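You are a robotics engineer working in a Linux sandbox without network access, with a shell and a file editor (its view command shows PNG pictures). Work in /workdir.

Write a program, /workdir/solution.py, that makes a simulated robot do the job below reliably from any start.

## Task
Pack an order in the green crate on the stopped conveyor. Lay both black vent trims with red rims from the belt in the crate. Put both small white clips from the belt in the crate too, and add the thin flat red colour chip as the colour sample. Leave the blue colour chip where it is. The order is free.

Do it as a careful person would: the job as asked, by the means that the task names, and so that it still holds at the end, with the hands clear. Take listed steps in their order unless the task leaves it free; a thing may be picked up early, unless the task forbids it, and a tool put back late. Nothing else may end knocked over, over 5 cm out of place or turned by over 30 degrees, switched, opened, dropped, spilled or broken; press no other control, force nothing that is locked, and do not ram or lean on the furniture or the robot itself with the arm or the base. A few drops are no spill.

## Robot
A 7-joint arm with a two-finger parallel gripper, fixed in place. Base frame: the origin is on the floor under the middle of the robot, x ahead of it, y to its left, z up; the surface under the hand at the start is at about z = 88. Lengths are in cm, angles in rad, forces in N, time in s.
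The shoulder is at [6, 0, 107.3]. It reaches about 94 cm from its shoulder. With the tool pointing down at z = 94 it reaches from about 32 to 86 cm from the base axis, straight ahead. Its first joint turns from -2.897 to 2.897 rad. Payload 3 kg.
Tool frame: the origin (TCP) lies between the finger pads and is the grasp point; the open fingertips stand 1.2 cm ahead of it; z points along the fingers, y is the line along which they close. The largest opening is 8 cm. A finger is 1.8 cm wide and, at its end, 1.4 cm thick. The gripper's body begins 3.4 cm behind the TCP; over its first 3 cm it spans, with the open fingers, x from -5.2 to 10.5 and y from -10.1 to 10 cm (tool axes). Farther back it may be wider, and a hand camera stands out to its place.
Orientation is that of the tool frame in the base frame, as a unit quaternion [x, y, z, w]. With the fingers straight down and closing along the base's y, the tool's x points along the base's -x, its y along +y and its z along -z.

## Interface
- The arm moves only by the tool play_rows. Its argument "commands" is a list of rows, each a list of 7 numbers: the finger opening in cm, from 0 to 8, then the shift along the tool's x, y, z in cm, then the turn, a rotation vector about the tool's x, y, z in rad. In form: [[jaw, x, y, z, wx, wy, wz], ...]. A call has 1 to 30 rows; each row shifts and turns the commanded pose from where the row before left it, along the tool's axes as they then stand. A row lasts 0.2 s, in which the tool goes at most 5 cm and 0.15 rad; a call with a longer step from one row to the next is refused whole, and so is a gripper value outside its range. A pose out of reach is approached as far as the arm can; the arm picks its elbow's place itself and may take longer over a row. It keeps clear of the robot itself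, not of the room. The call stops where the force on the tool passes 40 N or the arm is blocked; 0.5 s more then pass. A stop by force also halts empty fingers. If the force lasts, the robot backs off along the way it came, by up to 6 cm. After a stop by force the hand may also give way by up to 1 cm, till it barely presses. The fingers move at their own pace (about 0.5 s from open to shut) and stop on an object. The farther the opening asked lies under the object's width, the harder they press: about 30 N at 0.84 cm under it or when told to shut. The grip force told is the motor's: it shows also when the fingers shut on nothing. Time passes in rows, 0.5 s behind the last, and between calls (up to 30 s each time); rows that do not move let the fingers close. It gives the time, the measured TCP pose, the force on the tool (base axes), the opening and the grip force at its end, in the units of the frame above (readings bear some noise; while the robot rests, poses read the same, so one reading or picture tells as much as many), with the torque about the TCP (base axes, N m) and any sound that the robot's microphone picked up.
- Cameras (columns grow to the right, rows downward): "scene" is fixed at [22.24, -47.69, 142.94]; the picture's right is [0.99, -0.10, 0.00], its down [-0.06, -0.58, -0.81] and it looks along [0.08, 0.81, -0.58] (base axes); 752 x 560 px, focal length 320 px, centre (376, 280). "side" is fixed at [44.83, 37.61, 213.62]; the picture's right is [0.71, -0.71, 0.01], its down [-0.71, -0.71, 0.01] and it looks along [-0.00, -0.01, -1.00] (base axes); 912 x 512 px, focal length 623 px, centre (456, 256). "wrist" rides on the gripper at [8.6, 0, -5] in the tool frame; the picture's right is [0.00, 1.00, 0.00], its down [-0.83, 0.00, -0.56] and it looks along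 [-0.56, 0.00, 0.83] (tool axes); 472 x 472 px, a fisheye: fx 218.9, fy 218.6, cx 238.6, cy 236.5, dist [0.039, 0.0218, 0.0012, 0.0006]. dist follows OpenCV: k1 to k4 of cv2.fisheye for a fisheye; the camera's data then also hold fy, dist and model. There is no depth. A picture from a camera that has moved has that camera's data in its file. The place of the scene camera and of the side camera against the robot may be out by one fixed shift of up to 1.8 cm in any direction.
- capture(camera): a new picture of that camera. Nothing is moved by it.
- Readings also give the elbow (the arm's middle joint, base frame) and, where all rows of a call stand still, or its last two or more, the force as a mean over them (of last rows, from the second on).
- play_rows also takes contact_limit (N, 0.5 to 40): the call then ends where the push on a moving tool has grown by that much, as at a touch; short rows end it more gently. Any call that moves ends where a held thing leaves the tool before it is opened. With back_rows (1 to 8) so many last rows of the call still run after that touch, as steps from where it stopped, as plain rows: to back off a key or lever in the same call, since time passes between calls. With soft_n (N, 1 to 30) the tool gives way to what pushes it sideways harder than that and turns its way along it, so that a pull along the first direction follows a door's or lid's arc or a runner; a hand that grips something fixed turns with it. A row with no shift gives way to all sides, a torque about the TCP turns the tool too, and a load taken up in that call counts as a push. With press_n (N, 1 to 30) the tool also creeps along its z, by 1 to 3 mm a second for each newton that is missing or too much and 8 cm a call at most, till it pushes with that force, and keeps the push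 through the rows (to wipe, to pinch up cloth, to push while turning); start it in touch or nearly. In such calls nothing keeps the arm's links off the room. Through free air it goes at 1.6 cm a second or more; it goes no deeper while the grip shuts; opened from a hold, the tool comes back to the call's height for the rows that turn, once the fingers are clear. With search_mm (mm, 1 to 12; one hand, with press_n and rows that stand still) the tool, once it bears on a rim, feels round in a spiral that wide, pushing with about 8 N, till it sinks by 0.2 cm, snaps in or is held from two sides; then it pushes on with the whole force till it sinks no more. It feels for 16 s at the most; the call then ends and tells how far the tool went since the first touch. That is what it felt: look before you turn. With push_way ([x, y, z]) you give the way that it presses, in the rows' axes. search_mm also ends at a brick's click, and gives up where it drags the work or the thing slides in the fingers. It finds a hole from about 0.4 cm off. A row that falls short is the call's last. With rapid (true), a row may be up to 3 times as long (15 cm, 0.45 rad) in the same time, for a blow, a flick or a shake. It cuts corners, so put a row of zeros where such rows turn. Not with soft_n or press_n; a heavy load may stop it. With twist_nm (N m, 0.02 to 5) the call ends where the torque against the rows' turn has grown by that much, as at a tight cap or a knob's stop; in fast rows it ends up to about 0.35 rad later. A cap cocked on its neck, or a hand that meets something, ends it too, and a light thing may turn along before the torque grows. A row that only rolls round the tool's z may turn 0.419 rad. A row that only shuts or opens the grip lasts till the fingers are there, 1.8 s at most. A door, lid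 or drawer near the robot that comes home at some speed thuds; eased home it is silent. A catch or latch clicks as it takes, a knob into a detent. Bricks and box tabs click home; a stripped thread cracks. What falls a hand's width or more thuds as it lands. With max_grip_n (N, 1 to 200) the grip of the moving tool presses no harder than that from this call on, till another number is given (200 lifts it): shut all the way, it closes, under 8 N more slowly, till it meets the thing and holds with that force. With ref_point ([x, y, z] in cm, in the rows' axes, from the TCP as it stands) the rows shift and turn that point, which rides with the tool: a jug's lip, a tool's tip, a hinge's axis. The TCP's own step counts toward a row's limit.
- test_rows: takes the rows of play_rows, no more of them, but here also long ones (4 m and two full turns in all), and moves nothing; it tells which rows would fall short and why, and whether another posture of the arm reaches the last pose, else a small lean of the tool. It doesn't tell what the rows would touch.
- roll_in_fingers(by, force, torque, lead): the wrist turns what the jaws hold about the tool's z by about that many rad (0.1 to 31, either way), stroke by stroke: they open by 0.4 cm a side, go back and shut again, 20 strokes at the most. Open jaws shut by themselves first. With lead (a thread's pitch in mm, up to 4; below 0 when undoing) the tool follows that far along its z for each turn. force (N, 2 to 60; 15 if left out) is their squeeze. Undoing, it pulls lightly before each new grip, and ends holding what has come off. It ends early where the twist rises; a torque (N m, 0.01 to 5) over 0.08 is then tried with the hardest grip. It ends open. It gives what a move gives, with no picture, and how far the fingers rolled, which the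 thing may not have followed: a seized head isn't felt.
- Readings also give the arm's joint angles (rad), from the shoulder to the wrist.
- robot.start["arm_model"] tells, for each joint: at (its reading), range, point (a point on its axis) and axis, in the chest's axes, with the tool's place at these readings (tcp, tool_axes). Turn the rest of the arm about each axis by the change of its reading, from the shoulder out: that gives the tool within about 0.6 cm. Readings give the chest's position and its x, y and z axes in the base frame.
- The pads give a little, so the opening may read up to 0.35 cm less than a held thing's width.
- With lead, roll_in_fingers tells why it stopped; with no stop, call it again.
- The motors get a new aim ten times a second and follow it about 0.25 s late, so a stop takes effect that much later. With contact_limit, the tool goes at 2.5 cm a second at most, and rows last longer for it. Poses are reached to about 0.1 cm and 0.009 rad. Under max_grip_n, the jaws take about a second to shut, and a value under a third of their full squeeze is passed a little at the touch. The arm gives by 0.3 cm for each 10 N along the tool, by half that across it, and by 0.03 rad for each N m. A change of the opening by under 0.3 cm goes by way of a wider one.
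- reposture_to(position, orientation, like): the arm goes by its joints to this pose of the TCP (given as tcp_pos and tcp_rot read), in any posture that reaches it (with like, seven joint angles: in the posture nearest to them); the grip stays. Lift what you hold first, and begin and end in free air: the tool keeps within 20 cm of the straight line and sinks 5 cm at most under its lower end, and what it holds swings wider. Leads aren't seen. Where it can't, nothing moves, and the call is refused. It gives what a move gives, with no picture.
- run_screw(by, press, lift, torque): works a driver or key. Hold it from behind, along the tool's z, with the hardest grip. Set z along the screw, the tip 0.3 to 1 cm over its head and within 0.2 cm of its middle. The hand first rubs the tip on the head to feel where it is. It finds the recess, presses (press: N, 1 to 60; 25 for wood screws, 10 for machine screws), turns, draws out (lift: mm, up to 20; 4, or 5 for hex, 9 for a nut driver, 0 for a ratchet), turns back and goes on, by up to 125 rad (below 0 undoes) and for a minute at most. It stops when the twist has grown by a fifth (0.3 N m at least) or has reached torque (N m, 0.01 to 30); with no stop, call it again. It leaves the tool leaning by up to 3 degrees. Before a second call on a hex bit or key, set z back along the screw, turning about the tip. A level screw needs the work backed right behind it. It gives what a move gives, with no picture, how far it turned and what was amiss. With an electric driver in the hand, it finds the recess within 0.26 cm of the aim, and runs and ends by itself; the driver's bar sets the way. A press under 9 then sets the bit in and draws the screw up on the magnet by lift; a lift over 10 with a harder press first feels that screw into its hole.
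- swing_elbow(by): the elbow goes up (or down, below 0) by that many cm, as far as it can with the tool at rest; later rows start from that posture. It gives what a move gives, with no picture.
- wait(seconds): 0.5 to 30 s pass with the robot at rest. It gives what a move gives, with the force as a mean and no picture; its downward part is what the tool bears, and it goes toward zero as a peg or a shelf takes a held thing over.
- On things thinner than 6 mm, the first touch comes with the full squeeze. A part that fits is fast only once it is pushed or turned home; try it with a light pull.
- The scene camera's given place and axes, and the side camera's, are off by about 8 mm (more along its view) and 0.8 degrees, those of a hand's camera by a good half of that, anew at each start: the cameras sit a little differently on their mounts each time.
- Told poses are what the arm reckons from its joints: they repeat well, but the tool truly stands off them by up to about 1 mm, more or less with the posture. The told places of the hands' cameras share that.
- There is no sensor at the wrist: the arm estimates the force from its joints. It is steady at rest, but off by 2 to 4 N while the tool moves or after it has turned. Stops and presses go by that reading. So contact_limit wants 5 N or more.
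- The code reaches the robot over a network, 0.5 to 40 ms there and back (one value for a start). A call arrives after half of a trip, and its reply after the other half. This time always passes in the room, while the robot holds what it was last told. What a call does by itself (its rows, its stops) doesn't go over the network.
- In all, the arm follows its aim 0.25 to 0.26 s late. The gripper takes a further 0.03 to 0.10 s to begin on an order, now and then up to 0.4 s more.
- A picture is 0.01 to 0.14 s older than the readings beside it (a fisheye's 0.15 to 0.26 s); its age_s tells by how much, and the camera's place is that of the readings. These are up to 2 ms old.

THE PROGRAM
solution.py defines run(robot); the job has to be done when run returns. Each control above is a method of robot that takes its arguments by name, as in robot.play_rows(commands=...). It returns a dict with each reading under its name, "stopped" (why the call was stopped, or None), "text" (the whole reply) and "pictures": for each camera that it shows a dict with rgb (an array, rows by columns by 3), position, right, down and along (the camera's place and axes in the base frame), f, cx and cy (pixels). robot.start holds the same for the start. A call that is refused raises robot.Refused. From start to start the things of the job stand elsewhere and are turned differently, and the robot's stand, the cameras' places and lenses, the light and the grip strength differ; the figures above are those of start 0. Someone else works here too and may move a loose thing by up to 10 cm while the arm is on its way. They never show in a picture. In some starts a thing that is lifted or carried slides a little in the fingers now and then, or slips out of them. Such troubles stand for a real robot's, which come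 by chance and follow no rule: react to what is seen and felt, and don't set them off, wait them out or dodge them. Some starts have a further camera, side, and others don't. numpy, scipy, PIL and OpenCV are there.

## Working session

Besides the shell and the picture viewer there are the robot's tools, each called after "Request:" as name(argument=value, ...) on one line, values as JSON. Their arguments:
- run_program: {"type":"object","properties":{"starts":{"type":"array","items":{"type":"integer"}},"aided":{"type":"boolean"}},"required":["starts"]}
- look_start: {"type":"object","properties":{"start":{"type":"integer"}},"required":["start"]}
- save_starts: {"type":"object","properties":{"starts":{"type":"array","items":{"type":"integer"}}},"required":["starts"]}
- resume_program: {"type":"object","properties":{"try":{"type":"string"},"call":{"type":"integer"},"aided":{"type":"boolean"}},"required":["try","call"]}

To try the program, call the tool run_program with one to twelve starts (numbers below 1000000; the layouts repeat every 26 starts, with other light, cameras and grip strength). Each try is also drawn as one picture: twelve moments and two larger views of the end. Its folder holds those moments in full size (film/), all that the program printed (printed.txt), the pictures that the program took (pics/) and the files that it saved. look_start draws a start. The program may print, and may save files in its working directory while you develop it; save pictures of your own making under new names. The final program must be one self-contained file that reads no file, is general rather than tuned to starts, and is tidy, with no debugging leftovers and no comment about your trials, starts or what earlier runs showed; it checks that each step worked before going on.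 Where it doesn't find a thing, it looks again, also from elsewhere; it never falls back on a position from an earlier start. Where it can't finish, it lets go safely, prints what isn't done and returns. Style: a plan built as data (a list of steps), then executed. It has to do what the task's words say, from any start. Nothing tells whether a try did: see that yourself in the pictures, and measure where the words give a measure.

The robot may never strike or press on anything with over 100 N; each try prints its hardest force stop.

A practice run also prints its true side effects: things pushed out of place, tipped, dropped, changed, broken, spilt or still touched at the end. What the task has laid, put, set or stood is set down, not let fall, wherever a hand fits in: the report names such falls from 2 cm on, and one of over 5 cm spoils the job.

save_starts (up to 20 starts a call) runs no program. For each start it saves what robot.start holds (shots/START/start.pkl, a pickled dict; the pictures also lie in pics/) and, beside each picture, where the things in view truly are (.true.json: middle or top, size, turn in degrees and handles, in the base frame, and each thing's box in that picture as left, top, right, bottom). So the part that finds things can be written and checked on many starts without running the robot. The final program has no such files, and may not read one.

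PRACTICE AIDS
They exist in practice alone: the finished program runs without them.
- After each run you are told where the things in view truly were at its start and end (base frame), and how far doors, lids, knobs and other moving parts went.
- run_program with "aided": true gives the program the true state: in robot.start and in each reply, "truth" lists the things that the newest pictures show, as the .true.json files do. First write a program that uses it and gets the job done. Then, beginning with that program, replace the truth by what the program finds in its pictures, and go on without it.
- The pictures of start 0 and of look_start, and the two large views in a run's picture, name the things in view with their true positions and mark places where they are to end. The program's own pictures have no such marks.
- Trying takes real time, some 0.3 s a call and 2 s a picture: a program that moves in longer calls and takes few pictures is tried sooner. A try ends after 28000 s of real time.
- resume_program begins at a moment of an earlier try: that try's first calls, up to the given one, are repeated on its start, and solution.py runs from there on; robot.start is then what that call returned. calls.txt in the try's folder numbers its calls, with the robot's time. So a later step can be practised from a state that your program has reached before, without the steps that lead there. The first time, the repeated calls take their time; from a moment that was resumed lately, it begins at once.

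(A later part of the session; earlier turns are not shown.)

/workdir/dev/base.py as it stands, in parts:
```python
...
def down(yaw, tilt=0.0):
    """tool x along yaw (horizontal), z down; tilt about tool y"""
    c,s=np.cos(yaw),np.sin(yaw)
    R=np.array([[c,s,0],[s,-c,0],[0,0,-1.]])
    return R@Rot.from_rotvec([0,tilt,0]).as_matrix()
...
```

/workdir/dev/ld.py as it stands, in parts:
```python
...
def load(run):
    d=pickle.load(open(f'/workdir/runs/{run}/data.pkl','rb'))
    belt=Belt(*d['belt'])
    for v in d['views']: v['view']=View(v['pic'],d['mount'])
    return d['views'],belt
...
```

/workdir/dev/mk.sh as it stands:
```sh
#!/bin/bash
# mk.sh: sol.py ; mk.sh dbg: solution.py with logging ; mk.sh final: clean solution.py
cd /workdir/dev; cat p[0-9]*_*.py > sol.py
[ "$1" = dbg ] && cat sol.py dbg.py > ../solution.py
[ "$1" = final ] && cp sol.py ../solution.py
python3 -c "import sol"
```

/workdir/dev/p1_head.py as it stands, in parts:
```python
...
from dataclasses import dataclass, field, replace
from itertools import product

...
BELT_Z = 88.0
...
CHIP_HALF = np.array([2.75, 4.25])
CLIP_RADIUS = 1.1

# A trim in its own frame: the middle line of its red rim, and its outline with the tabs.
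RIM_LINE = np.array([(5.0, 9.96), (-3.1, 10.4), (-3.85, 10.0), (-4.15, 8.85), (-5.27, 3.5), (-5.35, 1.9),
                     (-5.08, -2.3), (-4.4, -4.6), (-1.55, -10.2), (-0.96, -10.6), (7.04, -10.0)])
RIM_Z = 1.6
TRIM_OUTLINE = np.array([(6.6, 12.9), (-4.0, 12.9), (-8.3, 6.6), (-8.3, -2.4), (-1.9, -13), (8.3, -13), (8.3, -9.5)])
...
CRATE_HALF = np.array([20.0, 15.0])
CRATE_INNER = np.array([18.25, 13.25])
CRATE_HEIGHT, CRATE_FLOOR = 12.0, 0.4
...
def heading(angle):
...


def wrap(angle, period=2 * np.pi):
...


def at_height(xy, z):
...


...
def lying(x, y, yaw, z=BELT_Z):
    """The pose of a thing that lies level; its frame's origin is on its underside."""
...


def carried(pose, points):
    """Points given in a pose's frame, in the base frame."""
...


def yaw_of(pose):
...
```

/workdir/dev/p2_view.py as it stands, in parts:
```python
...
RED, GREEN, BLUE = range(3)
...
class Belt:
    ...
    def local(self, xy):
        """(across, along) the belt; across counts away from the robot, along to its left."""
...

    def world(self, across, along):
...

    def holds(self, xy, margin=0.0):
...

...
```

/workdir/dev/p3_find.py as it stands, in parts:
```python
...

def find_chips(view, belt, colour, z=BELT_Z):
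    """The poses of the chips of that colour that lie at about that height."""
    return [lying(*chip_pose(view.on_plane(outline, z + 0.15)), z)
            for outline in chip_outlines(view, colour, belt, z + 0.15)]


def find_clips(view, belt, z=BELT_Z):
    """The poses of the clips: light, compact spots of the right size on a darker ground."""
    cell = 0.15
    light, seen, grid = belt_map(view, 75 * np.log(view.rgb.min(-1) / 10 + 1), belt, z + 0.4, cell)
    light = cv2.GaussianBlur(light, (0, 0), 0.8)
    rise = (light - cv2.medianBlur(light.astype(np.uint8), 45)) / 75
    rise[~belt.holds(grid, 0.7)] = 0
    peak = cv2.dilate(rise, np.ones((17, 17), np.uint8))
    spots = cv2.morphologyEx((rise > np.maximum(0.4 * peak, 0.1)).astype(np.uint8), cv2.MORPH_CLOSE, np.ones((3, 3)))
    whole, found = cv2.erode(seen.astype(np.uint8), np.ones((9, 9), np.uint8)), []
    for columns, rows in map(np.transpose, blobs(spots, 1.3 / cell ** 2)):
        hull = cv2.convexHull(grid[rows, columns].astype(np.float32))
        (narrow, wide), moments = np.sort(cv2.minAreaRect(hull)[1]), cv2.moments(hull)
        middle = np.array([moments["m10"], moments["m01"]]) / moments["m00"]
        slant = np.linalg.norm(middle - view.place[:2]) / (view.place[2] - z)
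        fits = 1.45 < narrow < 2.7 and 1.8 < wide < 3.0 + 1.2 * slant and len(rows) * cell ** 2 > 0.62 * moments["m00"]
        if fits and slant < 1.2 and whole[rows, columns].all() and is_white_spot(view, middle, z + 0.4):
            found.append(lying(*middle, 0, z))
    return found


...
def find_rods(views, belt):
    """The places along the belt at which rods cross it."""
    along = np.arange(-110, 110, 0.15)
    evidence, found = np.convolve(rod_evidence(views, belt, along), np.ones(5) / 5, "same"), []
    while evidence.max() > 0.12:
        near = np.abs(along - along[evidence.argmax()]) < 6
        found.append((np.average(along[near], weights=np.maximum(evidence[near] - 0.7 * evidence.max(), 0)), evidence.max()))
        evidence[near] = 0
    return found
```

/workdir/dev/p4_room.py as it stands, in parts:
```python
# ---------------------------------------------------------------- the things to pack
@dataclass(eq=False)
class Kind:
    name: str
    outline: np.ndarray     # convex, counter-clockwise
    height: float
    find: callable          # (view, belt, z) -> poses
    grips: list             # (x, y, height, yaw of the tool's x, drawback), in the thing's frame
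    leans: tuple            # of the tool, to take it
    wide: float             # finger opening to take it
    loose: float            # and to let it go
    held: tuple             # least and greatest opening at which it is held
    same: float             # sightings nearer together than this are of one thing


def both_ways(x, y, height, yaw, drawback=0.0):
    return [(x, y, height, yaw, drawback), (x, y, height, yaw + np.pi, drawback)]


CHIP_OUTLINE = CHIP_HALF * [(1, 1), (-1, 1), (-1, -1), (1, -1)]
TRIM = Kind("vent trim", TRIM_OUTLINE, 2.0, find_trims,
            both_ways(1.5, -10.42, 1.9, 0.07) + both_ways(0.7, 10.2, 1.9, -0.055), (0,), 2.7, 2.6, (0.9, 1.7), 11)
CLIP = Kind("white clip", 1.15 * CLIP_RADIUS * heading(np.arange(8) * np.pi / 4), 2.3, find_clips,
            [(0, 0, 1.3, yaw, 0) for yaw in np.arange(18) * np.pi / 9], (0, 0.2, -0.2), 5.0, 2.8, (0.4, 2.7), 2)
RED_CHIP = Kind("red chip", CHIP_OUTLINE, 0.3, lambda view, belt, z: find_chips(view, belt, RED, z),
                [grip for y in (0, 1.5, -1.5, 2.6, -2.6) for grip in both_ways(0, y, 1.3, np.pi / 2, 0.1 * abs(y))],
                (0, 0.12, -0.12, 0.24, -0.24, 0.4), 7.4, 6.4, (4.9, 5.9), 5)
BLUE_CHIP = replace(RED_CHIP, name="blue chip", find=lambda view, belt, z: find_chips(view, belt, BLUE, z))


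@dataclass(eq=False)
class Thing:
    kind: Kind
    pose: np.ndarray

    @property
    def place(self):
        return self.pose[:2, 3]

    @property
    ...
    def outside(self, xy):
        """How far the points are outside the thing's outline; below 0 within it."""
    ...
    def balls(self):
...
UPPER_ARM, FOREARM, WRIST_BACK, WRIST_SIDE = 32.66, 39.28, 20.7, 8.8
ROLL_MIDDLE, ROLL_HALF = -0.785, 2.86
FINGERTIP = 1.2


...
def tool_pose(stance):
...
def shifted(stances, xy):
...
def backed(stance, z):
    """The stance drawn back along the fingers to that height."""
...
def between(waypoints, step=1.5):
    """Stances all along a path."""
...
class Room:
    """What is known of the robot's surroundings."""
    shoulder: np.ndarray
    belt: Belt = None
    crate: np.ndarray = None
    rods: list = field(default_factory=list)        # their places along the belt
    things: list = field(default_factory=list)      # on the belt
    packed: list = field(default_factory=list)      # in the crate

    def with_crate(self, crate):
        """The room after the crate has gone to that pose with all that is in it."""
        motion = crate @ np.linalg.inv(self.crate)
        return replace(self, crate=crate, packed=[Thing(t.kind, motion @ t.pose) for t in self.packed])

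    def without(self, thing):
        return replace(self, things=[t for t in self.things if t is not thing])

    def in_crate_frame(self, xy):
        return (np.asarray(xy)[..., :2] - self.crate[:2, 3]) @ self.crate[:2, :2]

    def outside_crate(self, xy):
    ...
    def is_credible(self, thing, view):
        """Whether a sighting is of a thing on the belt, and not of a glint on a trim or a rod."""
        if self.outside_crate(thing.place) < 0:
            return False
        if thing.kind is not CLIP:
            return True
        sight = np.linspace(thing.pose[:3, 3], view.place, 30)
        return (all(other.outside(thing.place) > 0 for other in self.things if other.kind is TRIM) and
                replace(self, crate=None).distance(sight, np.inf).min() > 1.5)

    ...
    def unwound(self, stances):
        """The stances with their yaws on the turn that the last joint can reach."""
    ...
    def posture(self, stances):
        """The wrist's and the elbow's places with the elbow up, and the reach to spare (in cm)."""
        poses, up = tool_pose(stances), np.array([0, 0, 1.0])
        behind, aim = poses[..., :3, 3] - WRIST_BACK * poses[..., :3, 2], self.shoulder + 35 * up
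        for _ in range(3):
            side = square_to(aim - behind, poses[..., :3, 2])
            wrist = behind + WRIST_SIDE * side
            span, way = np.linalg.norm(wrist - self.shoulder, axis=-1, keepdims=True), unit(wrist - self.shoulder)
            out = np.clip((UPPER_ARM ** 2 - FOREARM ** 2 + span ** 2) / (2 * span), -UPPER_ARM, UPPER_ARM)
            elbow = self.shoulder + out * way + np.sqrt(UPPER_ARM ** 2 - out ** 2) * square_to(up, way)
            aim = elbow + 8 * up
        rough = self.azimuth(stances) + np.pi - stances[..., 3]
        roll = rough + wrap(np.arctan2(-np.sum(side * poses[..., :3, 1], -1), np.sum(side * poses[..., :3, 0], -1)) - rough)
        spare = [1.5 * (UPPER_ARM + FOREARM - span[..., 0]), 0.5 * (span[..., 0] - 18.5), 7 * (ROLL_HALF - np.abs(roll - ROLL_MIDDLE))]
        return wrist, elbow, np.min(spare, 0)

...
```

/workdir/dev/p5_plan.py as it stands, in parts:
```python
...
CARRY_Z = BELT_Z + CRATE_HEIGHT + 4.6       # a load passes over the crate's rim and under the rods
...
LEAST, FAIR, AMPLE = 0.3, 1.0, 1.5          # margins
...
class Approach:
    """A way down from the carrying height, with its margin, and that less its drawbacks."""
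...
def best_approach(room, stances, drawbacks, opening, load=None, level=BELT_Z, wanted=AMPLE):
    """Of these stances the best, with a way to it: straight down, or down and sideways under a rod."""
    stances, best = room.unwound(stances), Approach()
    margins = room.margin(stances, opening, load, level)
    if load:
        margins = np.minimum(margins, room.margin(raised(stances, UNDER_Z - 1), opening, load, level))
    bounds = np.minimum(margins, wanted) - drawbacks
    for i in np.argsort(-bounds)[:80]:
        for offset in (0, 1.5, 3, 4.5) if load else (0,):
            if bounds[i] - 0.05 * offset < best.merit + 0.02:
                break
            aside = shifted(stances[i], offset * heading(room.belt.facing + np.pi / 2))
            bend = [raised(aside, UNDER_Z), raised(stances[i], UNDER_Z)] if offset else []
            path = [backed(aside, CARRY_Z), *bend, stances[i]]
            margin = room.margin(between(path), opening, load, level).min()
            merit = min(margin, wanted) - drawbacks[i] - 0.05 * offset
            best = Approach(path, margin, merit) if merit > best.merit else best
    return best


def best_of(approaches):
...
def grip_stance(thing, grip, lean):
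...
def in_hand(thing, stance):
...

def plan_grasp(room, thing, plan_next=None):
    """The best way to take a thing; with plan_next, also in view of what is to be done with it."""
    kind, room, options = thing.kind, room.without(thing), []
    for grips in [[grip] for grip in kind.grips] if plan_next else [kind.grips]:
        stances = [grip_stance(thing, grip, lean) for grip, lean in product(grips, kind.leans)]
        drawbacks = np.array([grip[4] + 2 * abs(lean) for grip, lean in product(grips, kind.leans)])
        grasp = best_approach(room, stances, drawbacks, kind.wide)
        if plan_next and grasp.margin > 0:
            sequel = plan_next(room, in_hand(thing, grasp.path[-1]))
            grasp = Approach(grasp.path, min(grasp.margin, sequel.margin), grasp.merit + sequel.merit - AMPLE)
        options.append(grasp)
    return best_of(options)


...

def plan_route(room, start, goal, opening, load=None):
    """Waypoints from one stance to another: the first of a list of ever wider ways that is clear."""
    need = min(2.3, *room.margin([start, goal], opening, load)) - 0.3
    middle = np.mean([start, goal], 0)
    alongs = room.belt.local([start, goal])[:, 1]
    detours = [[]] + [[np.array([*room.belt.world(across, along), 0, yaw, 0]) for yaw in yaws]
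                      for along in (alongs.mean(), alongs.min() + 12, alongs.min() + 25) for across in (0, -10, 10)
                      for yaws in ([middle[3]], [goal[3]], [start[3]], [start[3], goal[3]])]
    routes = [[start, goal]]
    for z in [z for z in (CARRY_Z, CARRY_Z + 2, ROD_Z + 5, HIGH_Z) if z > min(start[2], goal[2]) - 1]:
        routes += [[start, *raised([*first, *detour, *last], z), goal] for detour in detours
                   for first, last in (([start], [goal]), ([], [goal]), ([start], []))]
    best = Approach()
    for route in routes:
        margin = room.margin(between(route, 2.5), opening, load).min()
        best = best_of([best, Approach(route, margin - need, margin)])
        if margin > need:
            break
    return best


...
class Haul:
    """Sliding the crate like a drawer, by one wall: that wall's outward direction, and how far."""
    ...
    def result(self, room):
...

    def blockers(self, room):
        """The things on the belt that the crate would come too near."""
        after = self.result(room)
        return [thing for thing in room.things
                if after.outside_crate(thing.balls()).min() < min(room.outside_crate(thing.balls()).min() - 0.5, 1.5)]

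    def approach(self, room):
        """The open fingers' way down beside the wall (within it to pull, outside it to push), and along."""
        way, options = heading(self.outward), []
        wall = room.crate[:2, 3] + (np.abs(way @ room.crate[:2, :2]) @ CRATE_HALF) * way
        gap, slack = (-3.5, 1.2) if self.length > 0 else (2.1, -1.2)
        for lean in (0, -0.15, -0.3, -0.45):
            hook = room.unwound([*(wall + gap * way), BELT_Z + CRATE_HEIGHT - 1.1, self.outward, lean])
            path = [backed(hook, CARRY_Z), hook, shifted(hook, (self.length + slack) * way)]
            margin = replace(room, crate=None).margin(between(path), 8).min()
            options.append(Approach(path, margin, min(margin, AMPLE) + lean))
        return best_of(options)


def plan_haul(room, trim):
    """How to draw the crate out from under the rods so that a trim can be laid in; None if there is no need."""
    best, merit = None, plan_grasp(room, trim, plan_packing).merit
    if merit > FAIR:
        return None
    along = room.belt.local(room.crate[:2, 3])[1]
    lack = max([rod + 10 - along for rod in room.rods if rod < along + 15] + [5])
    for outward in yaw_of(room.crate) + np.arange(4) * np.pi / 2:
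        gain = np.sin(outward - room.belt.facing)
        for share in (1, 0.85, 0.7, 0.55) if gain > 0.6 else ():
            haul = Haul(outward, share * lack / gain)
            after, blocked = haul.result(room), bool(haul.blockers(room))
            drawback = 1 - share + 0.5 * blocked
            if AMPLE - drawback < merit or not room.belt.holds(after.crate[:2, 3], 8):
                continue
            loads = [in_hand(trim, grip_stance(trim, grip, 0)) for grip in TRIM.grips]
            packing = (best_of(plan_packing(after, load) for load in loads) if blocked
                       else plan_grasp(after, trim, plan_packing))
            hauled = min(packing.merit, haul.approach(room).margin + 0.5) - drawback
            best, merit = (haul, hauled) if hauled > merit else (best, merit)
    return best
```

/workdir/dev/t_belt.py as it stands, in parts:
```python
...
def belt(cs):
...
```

```bash
cd /workdir/dev; python3 - <<'E'
def sub(f,*pairs):
    s=open(f).read()
    for a,b in pairs:
        assert s.count(a)==1,(f,a,s.count(a))
        s=s.replace(a,b)
    open(f,'w').write(s)
def cut(f,a,b,new):
    s=open(f).read(); i=s.index(a); j=s.index(b,i) if b else len(s)
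    open(f,'w').write(s[:i]+new+s[j:])
open('ed.py','w').write('''def sub(f,*pairs):
    s=open(f).read()
    for a,b in pairs:
        assert s.count(a)==1,(f,a,s.count(a))
        s=s.replace(a,b)
    open(f,'w').write(s)
def cut(f,a,b,new):
    s=open(f).read(); i=s.index(a); j=s.index(b,i) if b else len(s)
    open(f,'w').write(s[:i]+new+s[j:])
''')
sub('p1_head.py',("RIM_Z = 1.6","RIM_Z = 1.45"))
sub('p3_find.py',
 ('''        middle = np.array([moments["m10"], moments["m01"]]) / moments["m00"]
''','''        if not 1.45 < narrow < 2.7:
            continue
        middle = np.array([moments["m10"], moments["m01"]]) / moments["m00"]
'''),
 ("fits = 1.45 < narrow < 2.7 and 1.8 <","fits = 1.8 <"),
 ("found.append((np.average(along[near], weights=np.maximum(evidence[near] - 0.7 * evidence.max(), 0)), evidence.max()))",
  "found.append(np.average(along[near], weights=np.maximum(evidence[near] - 0.7 * evidence.max(), 0)))"))
cut('p4_room.py',"@dataclass(eq=False)\nclass Kind","@dataclass(eq=False)\nclass Thing",'''@dataclass(eq=False)
class Kind:
    name: str
    outline: np.ndarray     # convex, counter-clockwise
    height: float
    find: callable          # (view, belt, z) -> poses
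    same: float             # sightings nearer together than this are of one thing
    symmetry: float         # a turn by this much leaves it as it is; 0 for a round thing
    grips: list             # (x, y, height, yaw of the tool's x, drawback), in the thing's frame
    by_touch: bool          # whether the fingertips touch down at the grip's height
    leans: tuple            # of the tool, to take it
    wide: float             # finger opening to take it
    loose: float            # and to let it go
    held: tuple             # least and greatest opening at which it is well held


def both_ways(x, y, height, yaw, drawback=0.0):
    return [(x, y, height, yaw, drawback), (x, y, height, yaw + np.pi, drawback)]


# A trim is pinched by its rim. It hangs level only if the fingertips are right down on its plate.
TRIM = Kind("vent trim", TRIM_OUTLINE, 2.0, find_trims, same=11, symmetry=2 * np.pi,
            grips=both_ways(1.5, -10.42, 1.82, 0.07) + both_ways(0.7, 10.2, 1.82, -0.055)
            + both_ways(-5.27, 0.6, 2.42, 1.63, 1.2),
            by_touch=True, leans=(0,), wide=2.7, loose=2.6, held=(1.0, 1.6))
CLIP = Kind("white clip", 1.15 * CLIP_RADIUS * heading(np.arange(8) * np.pi / 4), 2.3, find_clips, same=2, symmetry=0,
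            grips=[(0, 0, 1.6, yaw, 0) for yaw in np.arange(18) * np.pi / 9],
            by_touch=False, leans=(0, 0.2, -0.2, 0.4), wide=5.0, loose=2.8, held=(0.4, 2.7))
RED_CHIP = Kind("red chip", CHIP_HALF * [(1, 1), (-1, 1), (-1, -1), (1, -1)], 0.3, partial(find_chips, RED),
                same=5, symmetry=np.pi,
                grips=[grip for y in (0, 1.5, -1.5, 2.6, -2.6)
                       for grip in both_ways(0, y, FINGERTIP, np.pi / 2, 0.1 * abs(y))],
                by_touch=True, leans=(0, 0.12, -0.12, 0.24, -0.24, 0.4), wide=7.4, loose=6.4, held=(4.9, 5.9))
BLUE_CHIP = replace(RED_CHIP, name="blue chip", find=partial(find_chips, BLUE))
KINDS = (TRIM, RED_CHIP, BLUE_CHIP, CLIP)


''')
sub('p3_find.py',("def find_chips(view, belt, colour, z=BELT_Z):","def find_chips(colour, view, belt, z=BELT_Z):"))
sub('p1_head.py',("from itertools import product","from functools import partial\nfrom itertools import product"),
  ("CLIP_RADIUS = 1.1\n","CLIP_RADIUS = 1.1\nFINGERTIP = 1.2                         # ahead of the tool's origin\n"))
sub('p4_room.py',("FINGERTIP = 1.2\n",""),
 ("    packed: list = field(default_factory=list)      # in the crate\n","    packed: list = field(default_factory=list)      # in the crate\n    snags: list = field(default_factory=list)       # stances at which something went wrong\n"),
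 ('''        roll = rough + wrap(np.arctan2(-np.sum(side * poses[..., :3, 1], -1), np.sum(side * poses[..., :3, 0], -1)) - rough)
        spare = [1.5 * (UPPER_ARM + FOREARM - span[..., 0]), 0.5 * (span[..., 0] - 18.5), 7 * (ROLL_HALF - np.abs(roll - ROLL_MIDDLE))]
''','''        x, y = (np.sum(side * poses[..., :3, axis], -1) for axis in (0, 1))
        roll = rough + wrap(np.arctan2(-y, x) - rough)
        spare = [1.5 * (UPPER_ARM + FOREARM - span[..., 0]), 0.5 * (span[..., 0] - 18.5),
                 7 * (ROLL_HALF - np.abs(roll - ROLL_MIDDLE))]
'''))
sub('p5_plan.py',('''    margins = room.margin(stances, opening, load, level)
    if load:''','''    for snag in room.snags:
        drawbacks = drawbacks + 0.4 * (np.linalg.norm((stances - snag) * [1, 1, 0, 3, 3], axis=1) < 1.5)
    margins = room.margin(stances, opening, load, level)
    if load:'''))
cut('p5_plan.py',"def plan_grasp(","def plan_route(",'''def plan_grasp(room, thing, sequels=None):
    """The best way to take a thing; sequels tells for each grip how well the thing can then be laid down."""
    kind = thing.kind
    extras = [AMPLE - max(sequel.merit, -10) for sequel in sequels] if sequels else np.zeros(len(kind.grips))
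    stances = [grip_stance(thing, grip, lean) for grip in kind.grips for lean in kind.leans]
    drawbacks = [grip[4] + extra + 2 * abs(lean) for grip, extra in zip(kind.grips, extras) for lean in kind.leans]
    return best_approach(room.without(thing), stances, np.array(drawbacks), kind.wide)


def upright_stances(places, yaws, load):
    """Stances at all these places and yaws with the load's underside at z = 0, and its middles and corners."""
    stances = np.array([(*xy, 0, yaw, 0) for xy, yaw in product(places, yaws)])
    stances[:, 2] = -(tool_pose(stances[0]) @ load.pose)[2, 3]
    poses = tool_pose(stances)
    return stances, (poses @ load.pose)[:, :2, 3], carried(poses, load.corners())


def plan_packing(room, load):
    """The best way to lay a load in the crate: on its floor, or else on the trims that lie there."""
    large, step = load.kind is TRIM, 0.6
    spots = np.array(list(product(*[np.arange(-count, count + 1) * step for count in (CRATE_INNER - 5) // step])))
    lengthwise = round(2 * yaw_of(load.pose) / np.pi + 1) / 2
    turns = np.add.outer([lengthwise, lengthwise + 1], [-0.02, 0, 0.02]).ravel() if large else np.arange(4) / 2
    stances, middles, corners = upright_stances(carried(room.crate, at_height(spots, 0))[:, :2],
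                                                yaw_of(room.crate) + np.pi * turns, load)
    ends = carried(tool_pose(stances), [(-5, -10, 0), (-5, 10, 0), (10, 0, 0)])
    inside = (np.abs(room.in_crate_frame(np.hstack([corners, ends]))) < CRATE_INNER).all((1, 2))
    off_middle = np.abs(room.in_crate_frame(middles)[:, 1])
    trims, choices = room.in_crate(TRIM), []
    if not (large and trims):
        choices.append((BELT_Z + CRATE_FLOOR, inside, 0.05 * off_middle if large else 0.2 / (1 + off_middle)))
    if trims:
        drawbacks = 0.04 * np.linalg.norm(middles - trims[-1].place, axis=1) + (0 if large else 0.5)
        choices.append((trims[-1].top, inside & (trims[-1].outside(middles) < -4.5), drawbacks))
    return best_of(best_approach(room, (stances + [0, 0, level, 0, 0])[fit], drawbacks[fit], load.kind.loose, load,
                                 level, AMPLE if large else FAIR) for level, fit, drawbacks in choices if fit.any())


def trim_packings(room):
    """For each grip on a trim, the best way to lay the trim in the crate."""
    trim = Thing(TRIM, lying(0, 0, 0))
    return [plan_packing(room, in_hand(trim, grip_stance(trim, grip, 0))) for grip in TRIM.grips]


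def plan_parking(room, load, near):
    """The best way to lay a load on a free part of the belt, near that place."""
    alongs = room.belt.local([thing.place for thing in room.things] + [room.crate[:2, 3], near])[:, 1]
    places = room.belt.world(np.arange(-18, 19, 3.0)[:, None], np.arange(alongs.min(), alongs.max() + 6, 2.0))
    yaws = room.belt.facing + np.arange(4) * np.pi / 2
    stances, middles, corners = upright_stances(places.reshape(-1, 2), yaws, load)
    fit = room.belt.holds(corners, 1).all(1) & (room.outside_crate(corners).min(1) > 3)
    to_load = np.linalg.inv(tool_pose(stances) @ load.pose)
    for thing in room.things:
        fit &= Thing(load.kind, np.eye(4)).outside(carried(to_load, thing.balls()[:, :3])).min(1) > 1
        fit &= thing.outside(middles) > 0
    if not fit.any():
        return Approach()
    drawbacks = 0.02 * np.linalg.norm(middles - near, axis=1)
    return best_approach(room, (stances + [0, 0, BELT_Z, 0, 0])[fit], drawbacks[fit], load.kind.loose, load)


''')
sub('p4_room.py',('''    def in_crate_frame(self''','''    def on_belt(self, kind):
        return [thing for thing in self.things if thing.kind is kind]

    def in_crate(self, kind):
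        return [thing for thing in self.packed if thing.kind is kind]

    def in_crate_frame(self'''),
 ("for other in self.things if other.kind is TRIM) and","for other in self.on_belt(TRIM)) and"))
cut('p5_plan.py',"    def blockers(self",None,'''    def blockers(self, room):
        """The things on the belt that the crate would come too near, for itself or for the hand."""
        after = self.result(room)

        def is_hit(thing):
            now, then = (state.outside_crate(thing.balls()).min() for state in (room, after))
            return then < min(now - 0.5, 1.5)

        def is_shut_in(thing):
            return plan_grasp(after, thing).merit < min(plan_grasp(room, thing).merit - 0.1, 0.7)

        return [thing for thing in room.things if is_hit(thing) or (thing.kind is not BLUE_CHIP and is_shut_in(thing))]

    def approach(self, room):
        """The open fingers' way down beside the wall (within it to pull, outside it to push), and along."""
        way, options = heading(self.outward), []
        wall = room.crate[:2, 3] + (np.abs(way @ room.crate[:2, :2]) @ CRATE_HALF) * way
        gap, slack = (-3.5, 1.2) if self.length > 0 else (2.1, -1.2)
        for lean in (0, -0.15, -0.3, -0.45):
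            z = BELT_Z + CRATE_HEIGHT - 1.1 - 2.2 * lean        # a leaning hand's camera must clear the rim
            hook = room.unwound([*(wall + gap * way), z, self.outward, lean])
            path = [backed(hook, CARRY_Z), hook, shifted(hook, (self.length + slack) * way)]
            margin = replace(room, crate=None).margin(between(path), 8).min()
            options.append(Approach(path, margin, min(margin, AMPLE) + lean))
        return best_of(options)


def trims_merit(room):
    """How well the worst placed trim on the belt can be taken and laid in the crate."""
    sequels = trim_packings(room)
    return min([plan_grasp(room, trim, sequels).merit for trim in room.on_belt(TRIM)] + [best_of(sequels).merit])


def plan_haul(room):
    """How to draw the crate out from under the rods so that the trims can be laid in; None if there is no need."""
    best, merit = None, trims_merit(room)
    if merit > FAIR:
        return None
    along = room.belt.local(room.crate[:2, 3])[1]
    lack = max([rod + 10 - along for rod in room.rods if rod < along + 15] + [5])
    for outward in yaw_of(room.crate) + np.arange(4) * np.pi / 2:
        gain = np.sin(outward - room.belt.facing)
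        for share in (1, 0.85, 0.7, 0.55) if gain > 0.6 else ():
            haul = Haul(outward, share * lack / gain)
            after, blockers = haul.result(room), haul.blockers(room)
            drawback = 1 - share + 0.3 * len(blockers)
            allowed = room.belt.holds(after.crate[:2, 3], 8) and all(t.kind is not BLUE_CHIP for t in blockers)
            if allowed and AMPLE - drawback > merit:
                after.things = [thing for thing in after.things if thing not in blockers]
                hauled = min(trims_merit(after), haul.approach(room).margin + 0.5) - drawback
                best, merit = (haul, hauled) if hauled > merit else (best, merit)
    return best
''')
E
./mk.sh; cat t_plan.py
```

```text
from lays import *
import time,sys
np.set_printoptions(precision=1,suppress=True,linewidth=200)
def first(room,kind): return min([t for t in room.things if t.kind is kind],key=lambda t:room.outside_crate(t.place))
for L in [int(a) for a in sys.argv[1:]] or range(26):
    room=room_of(L); t0=time.time(); h=plan_haul(room,first(room,TRIM)); txt=f'L{L} d={room.belt.local(room.crate[:2,3])[1]-room.rods[0]:.0f} '
    if h:
        for b in h.blockers(room):
            g=plan_grasp(room,b); load=in_hand(b,g.path[-1]); room=room.without(b); p=plan_parking(h.result(room),load,b.place)
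            n=Thing(b.kind,tool_pose(p.path[-1])@load.pose); room.things.append(n); txt+=f'PARK m{p.margin:.1f} {room.belt.local(n.place)-room.belt.local(b.place)} '
        a=h.approach(room); room=h.result(room); b=Haul(h.outward,-h.length).approach(room)
        txt+=f'haul {h.length:.1f} {np.degrees(wrap(h.outward-room.belt.facing-np.pi/2)):.0f}deg m{a.margin:.1f} lean{a.path[0][4]} back m{b.margin:.1f} lean{b.path[0][4]}'
    txt+=f' ({time.time()-t0:.0f}s)'
    for kind in (TRIM,TRIM,CLIP,CLIP,RED_CHIP):
        th=max([t for t in room.things if t.kind is kind],key=lambda t:np.linalg.norm(t.place-[6,0]))
        g=plan_grasp(room,th,plan_packing if kind is TRIM else None); room=room.without(th); load=in_hand(th,g.path[-1]*[1,1,1,1,1])
        p=plan_packing(room,load)
        if not p.path: txt+=' NONE'; continue
        r=plan_route(room,g.path[0],p.path[0],2,load); r=r.path if r.margin>0 else None
        room.packed.append(Thing(kind,tool_pose(p.path[-1])@load.pose))
        txt+=f' | {g.margin:.1f}{"L%.2f"%g.path[0][4] if g.path[0][4] else ""} {p.margin:.1f}{"D" if len(p.path)>2 else ""}{"^" if room.packed[-1].pose[2,3]>89 and kind is not TRIM else ""}'+(f' r{len(r) if r else "X"}' if not r or len(r)>2 else '')+(f'z{max(x[2] for x in r):.0f}' if r and max(x[2] for x in r)>105 else '')
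        if kind is TRIM: txt+=str(room.in_crate_frame(room.packed[-1].place))
    print(txt,f'{time.time()-t0:.0f}s',flush=True)
```

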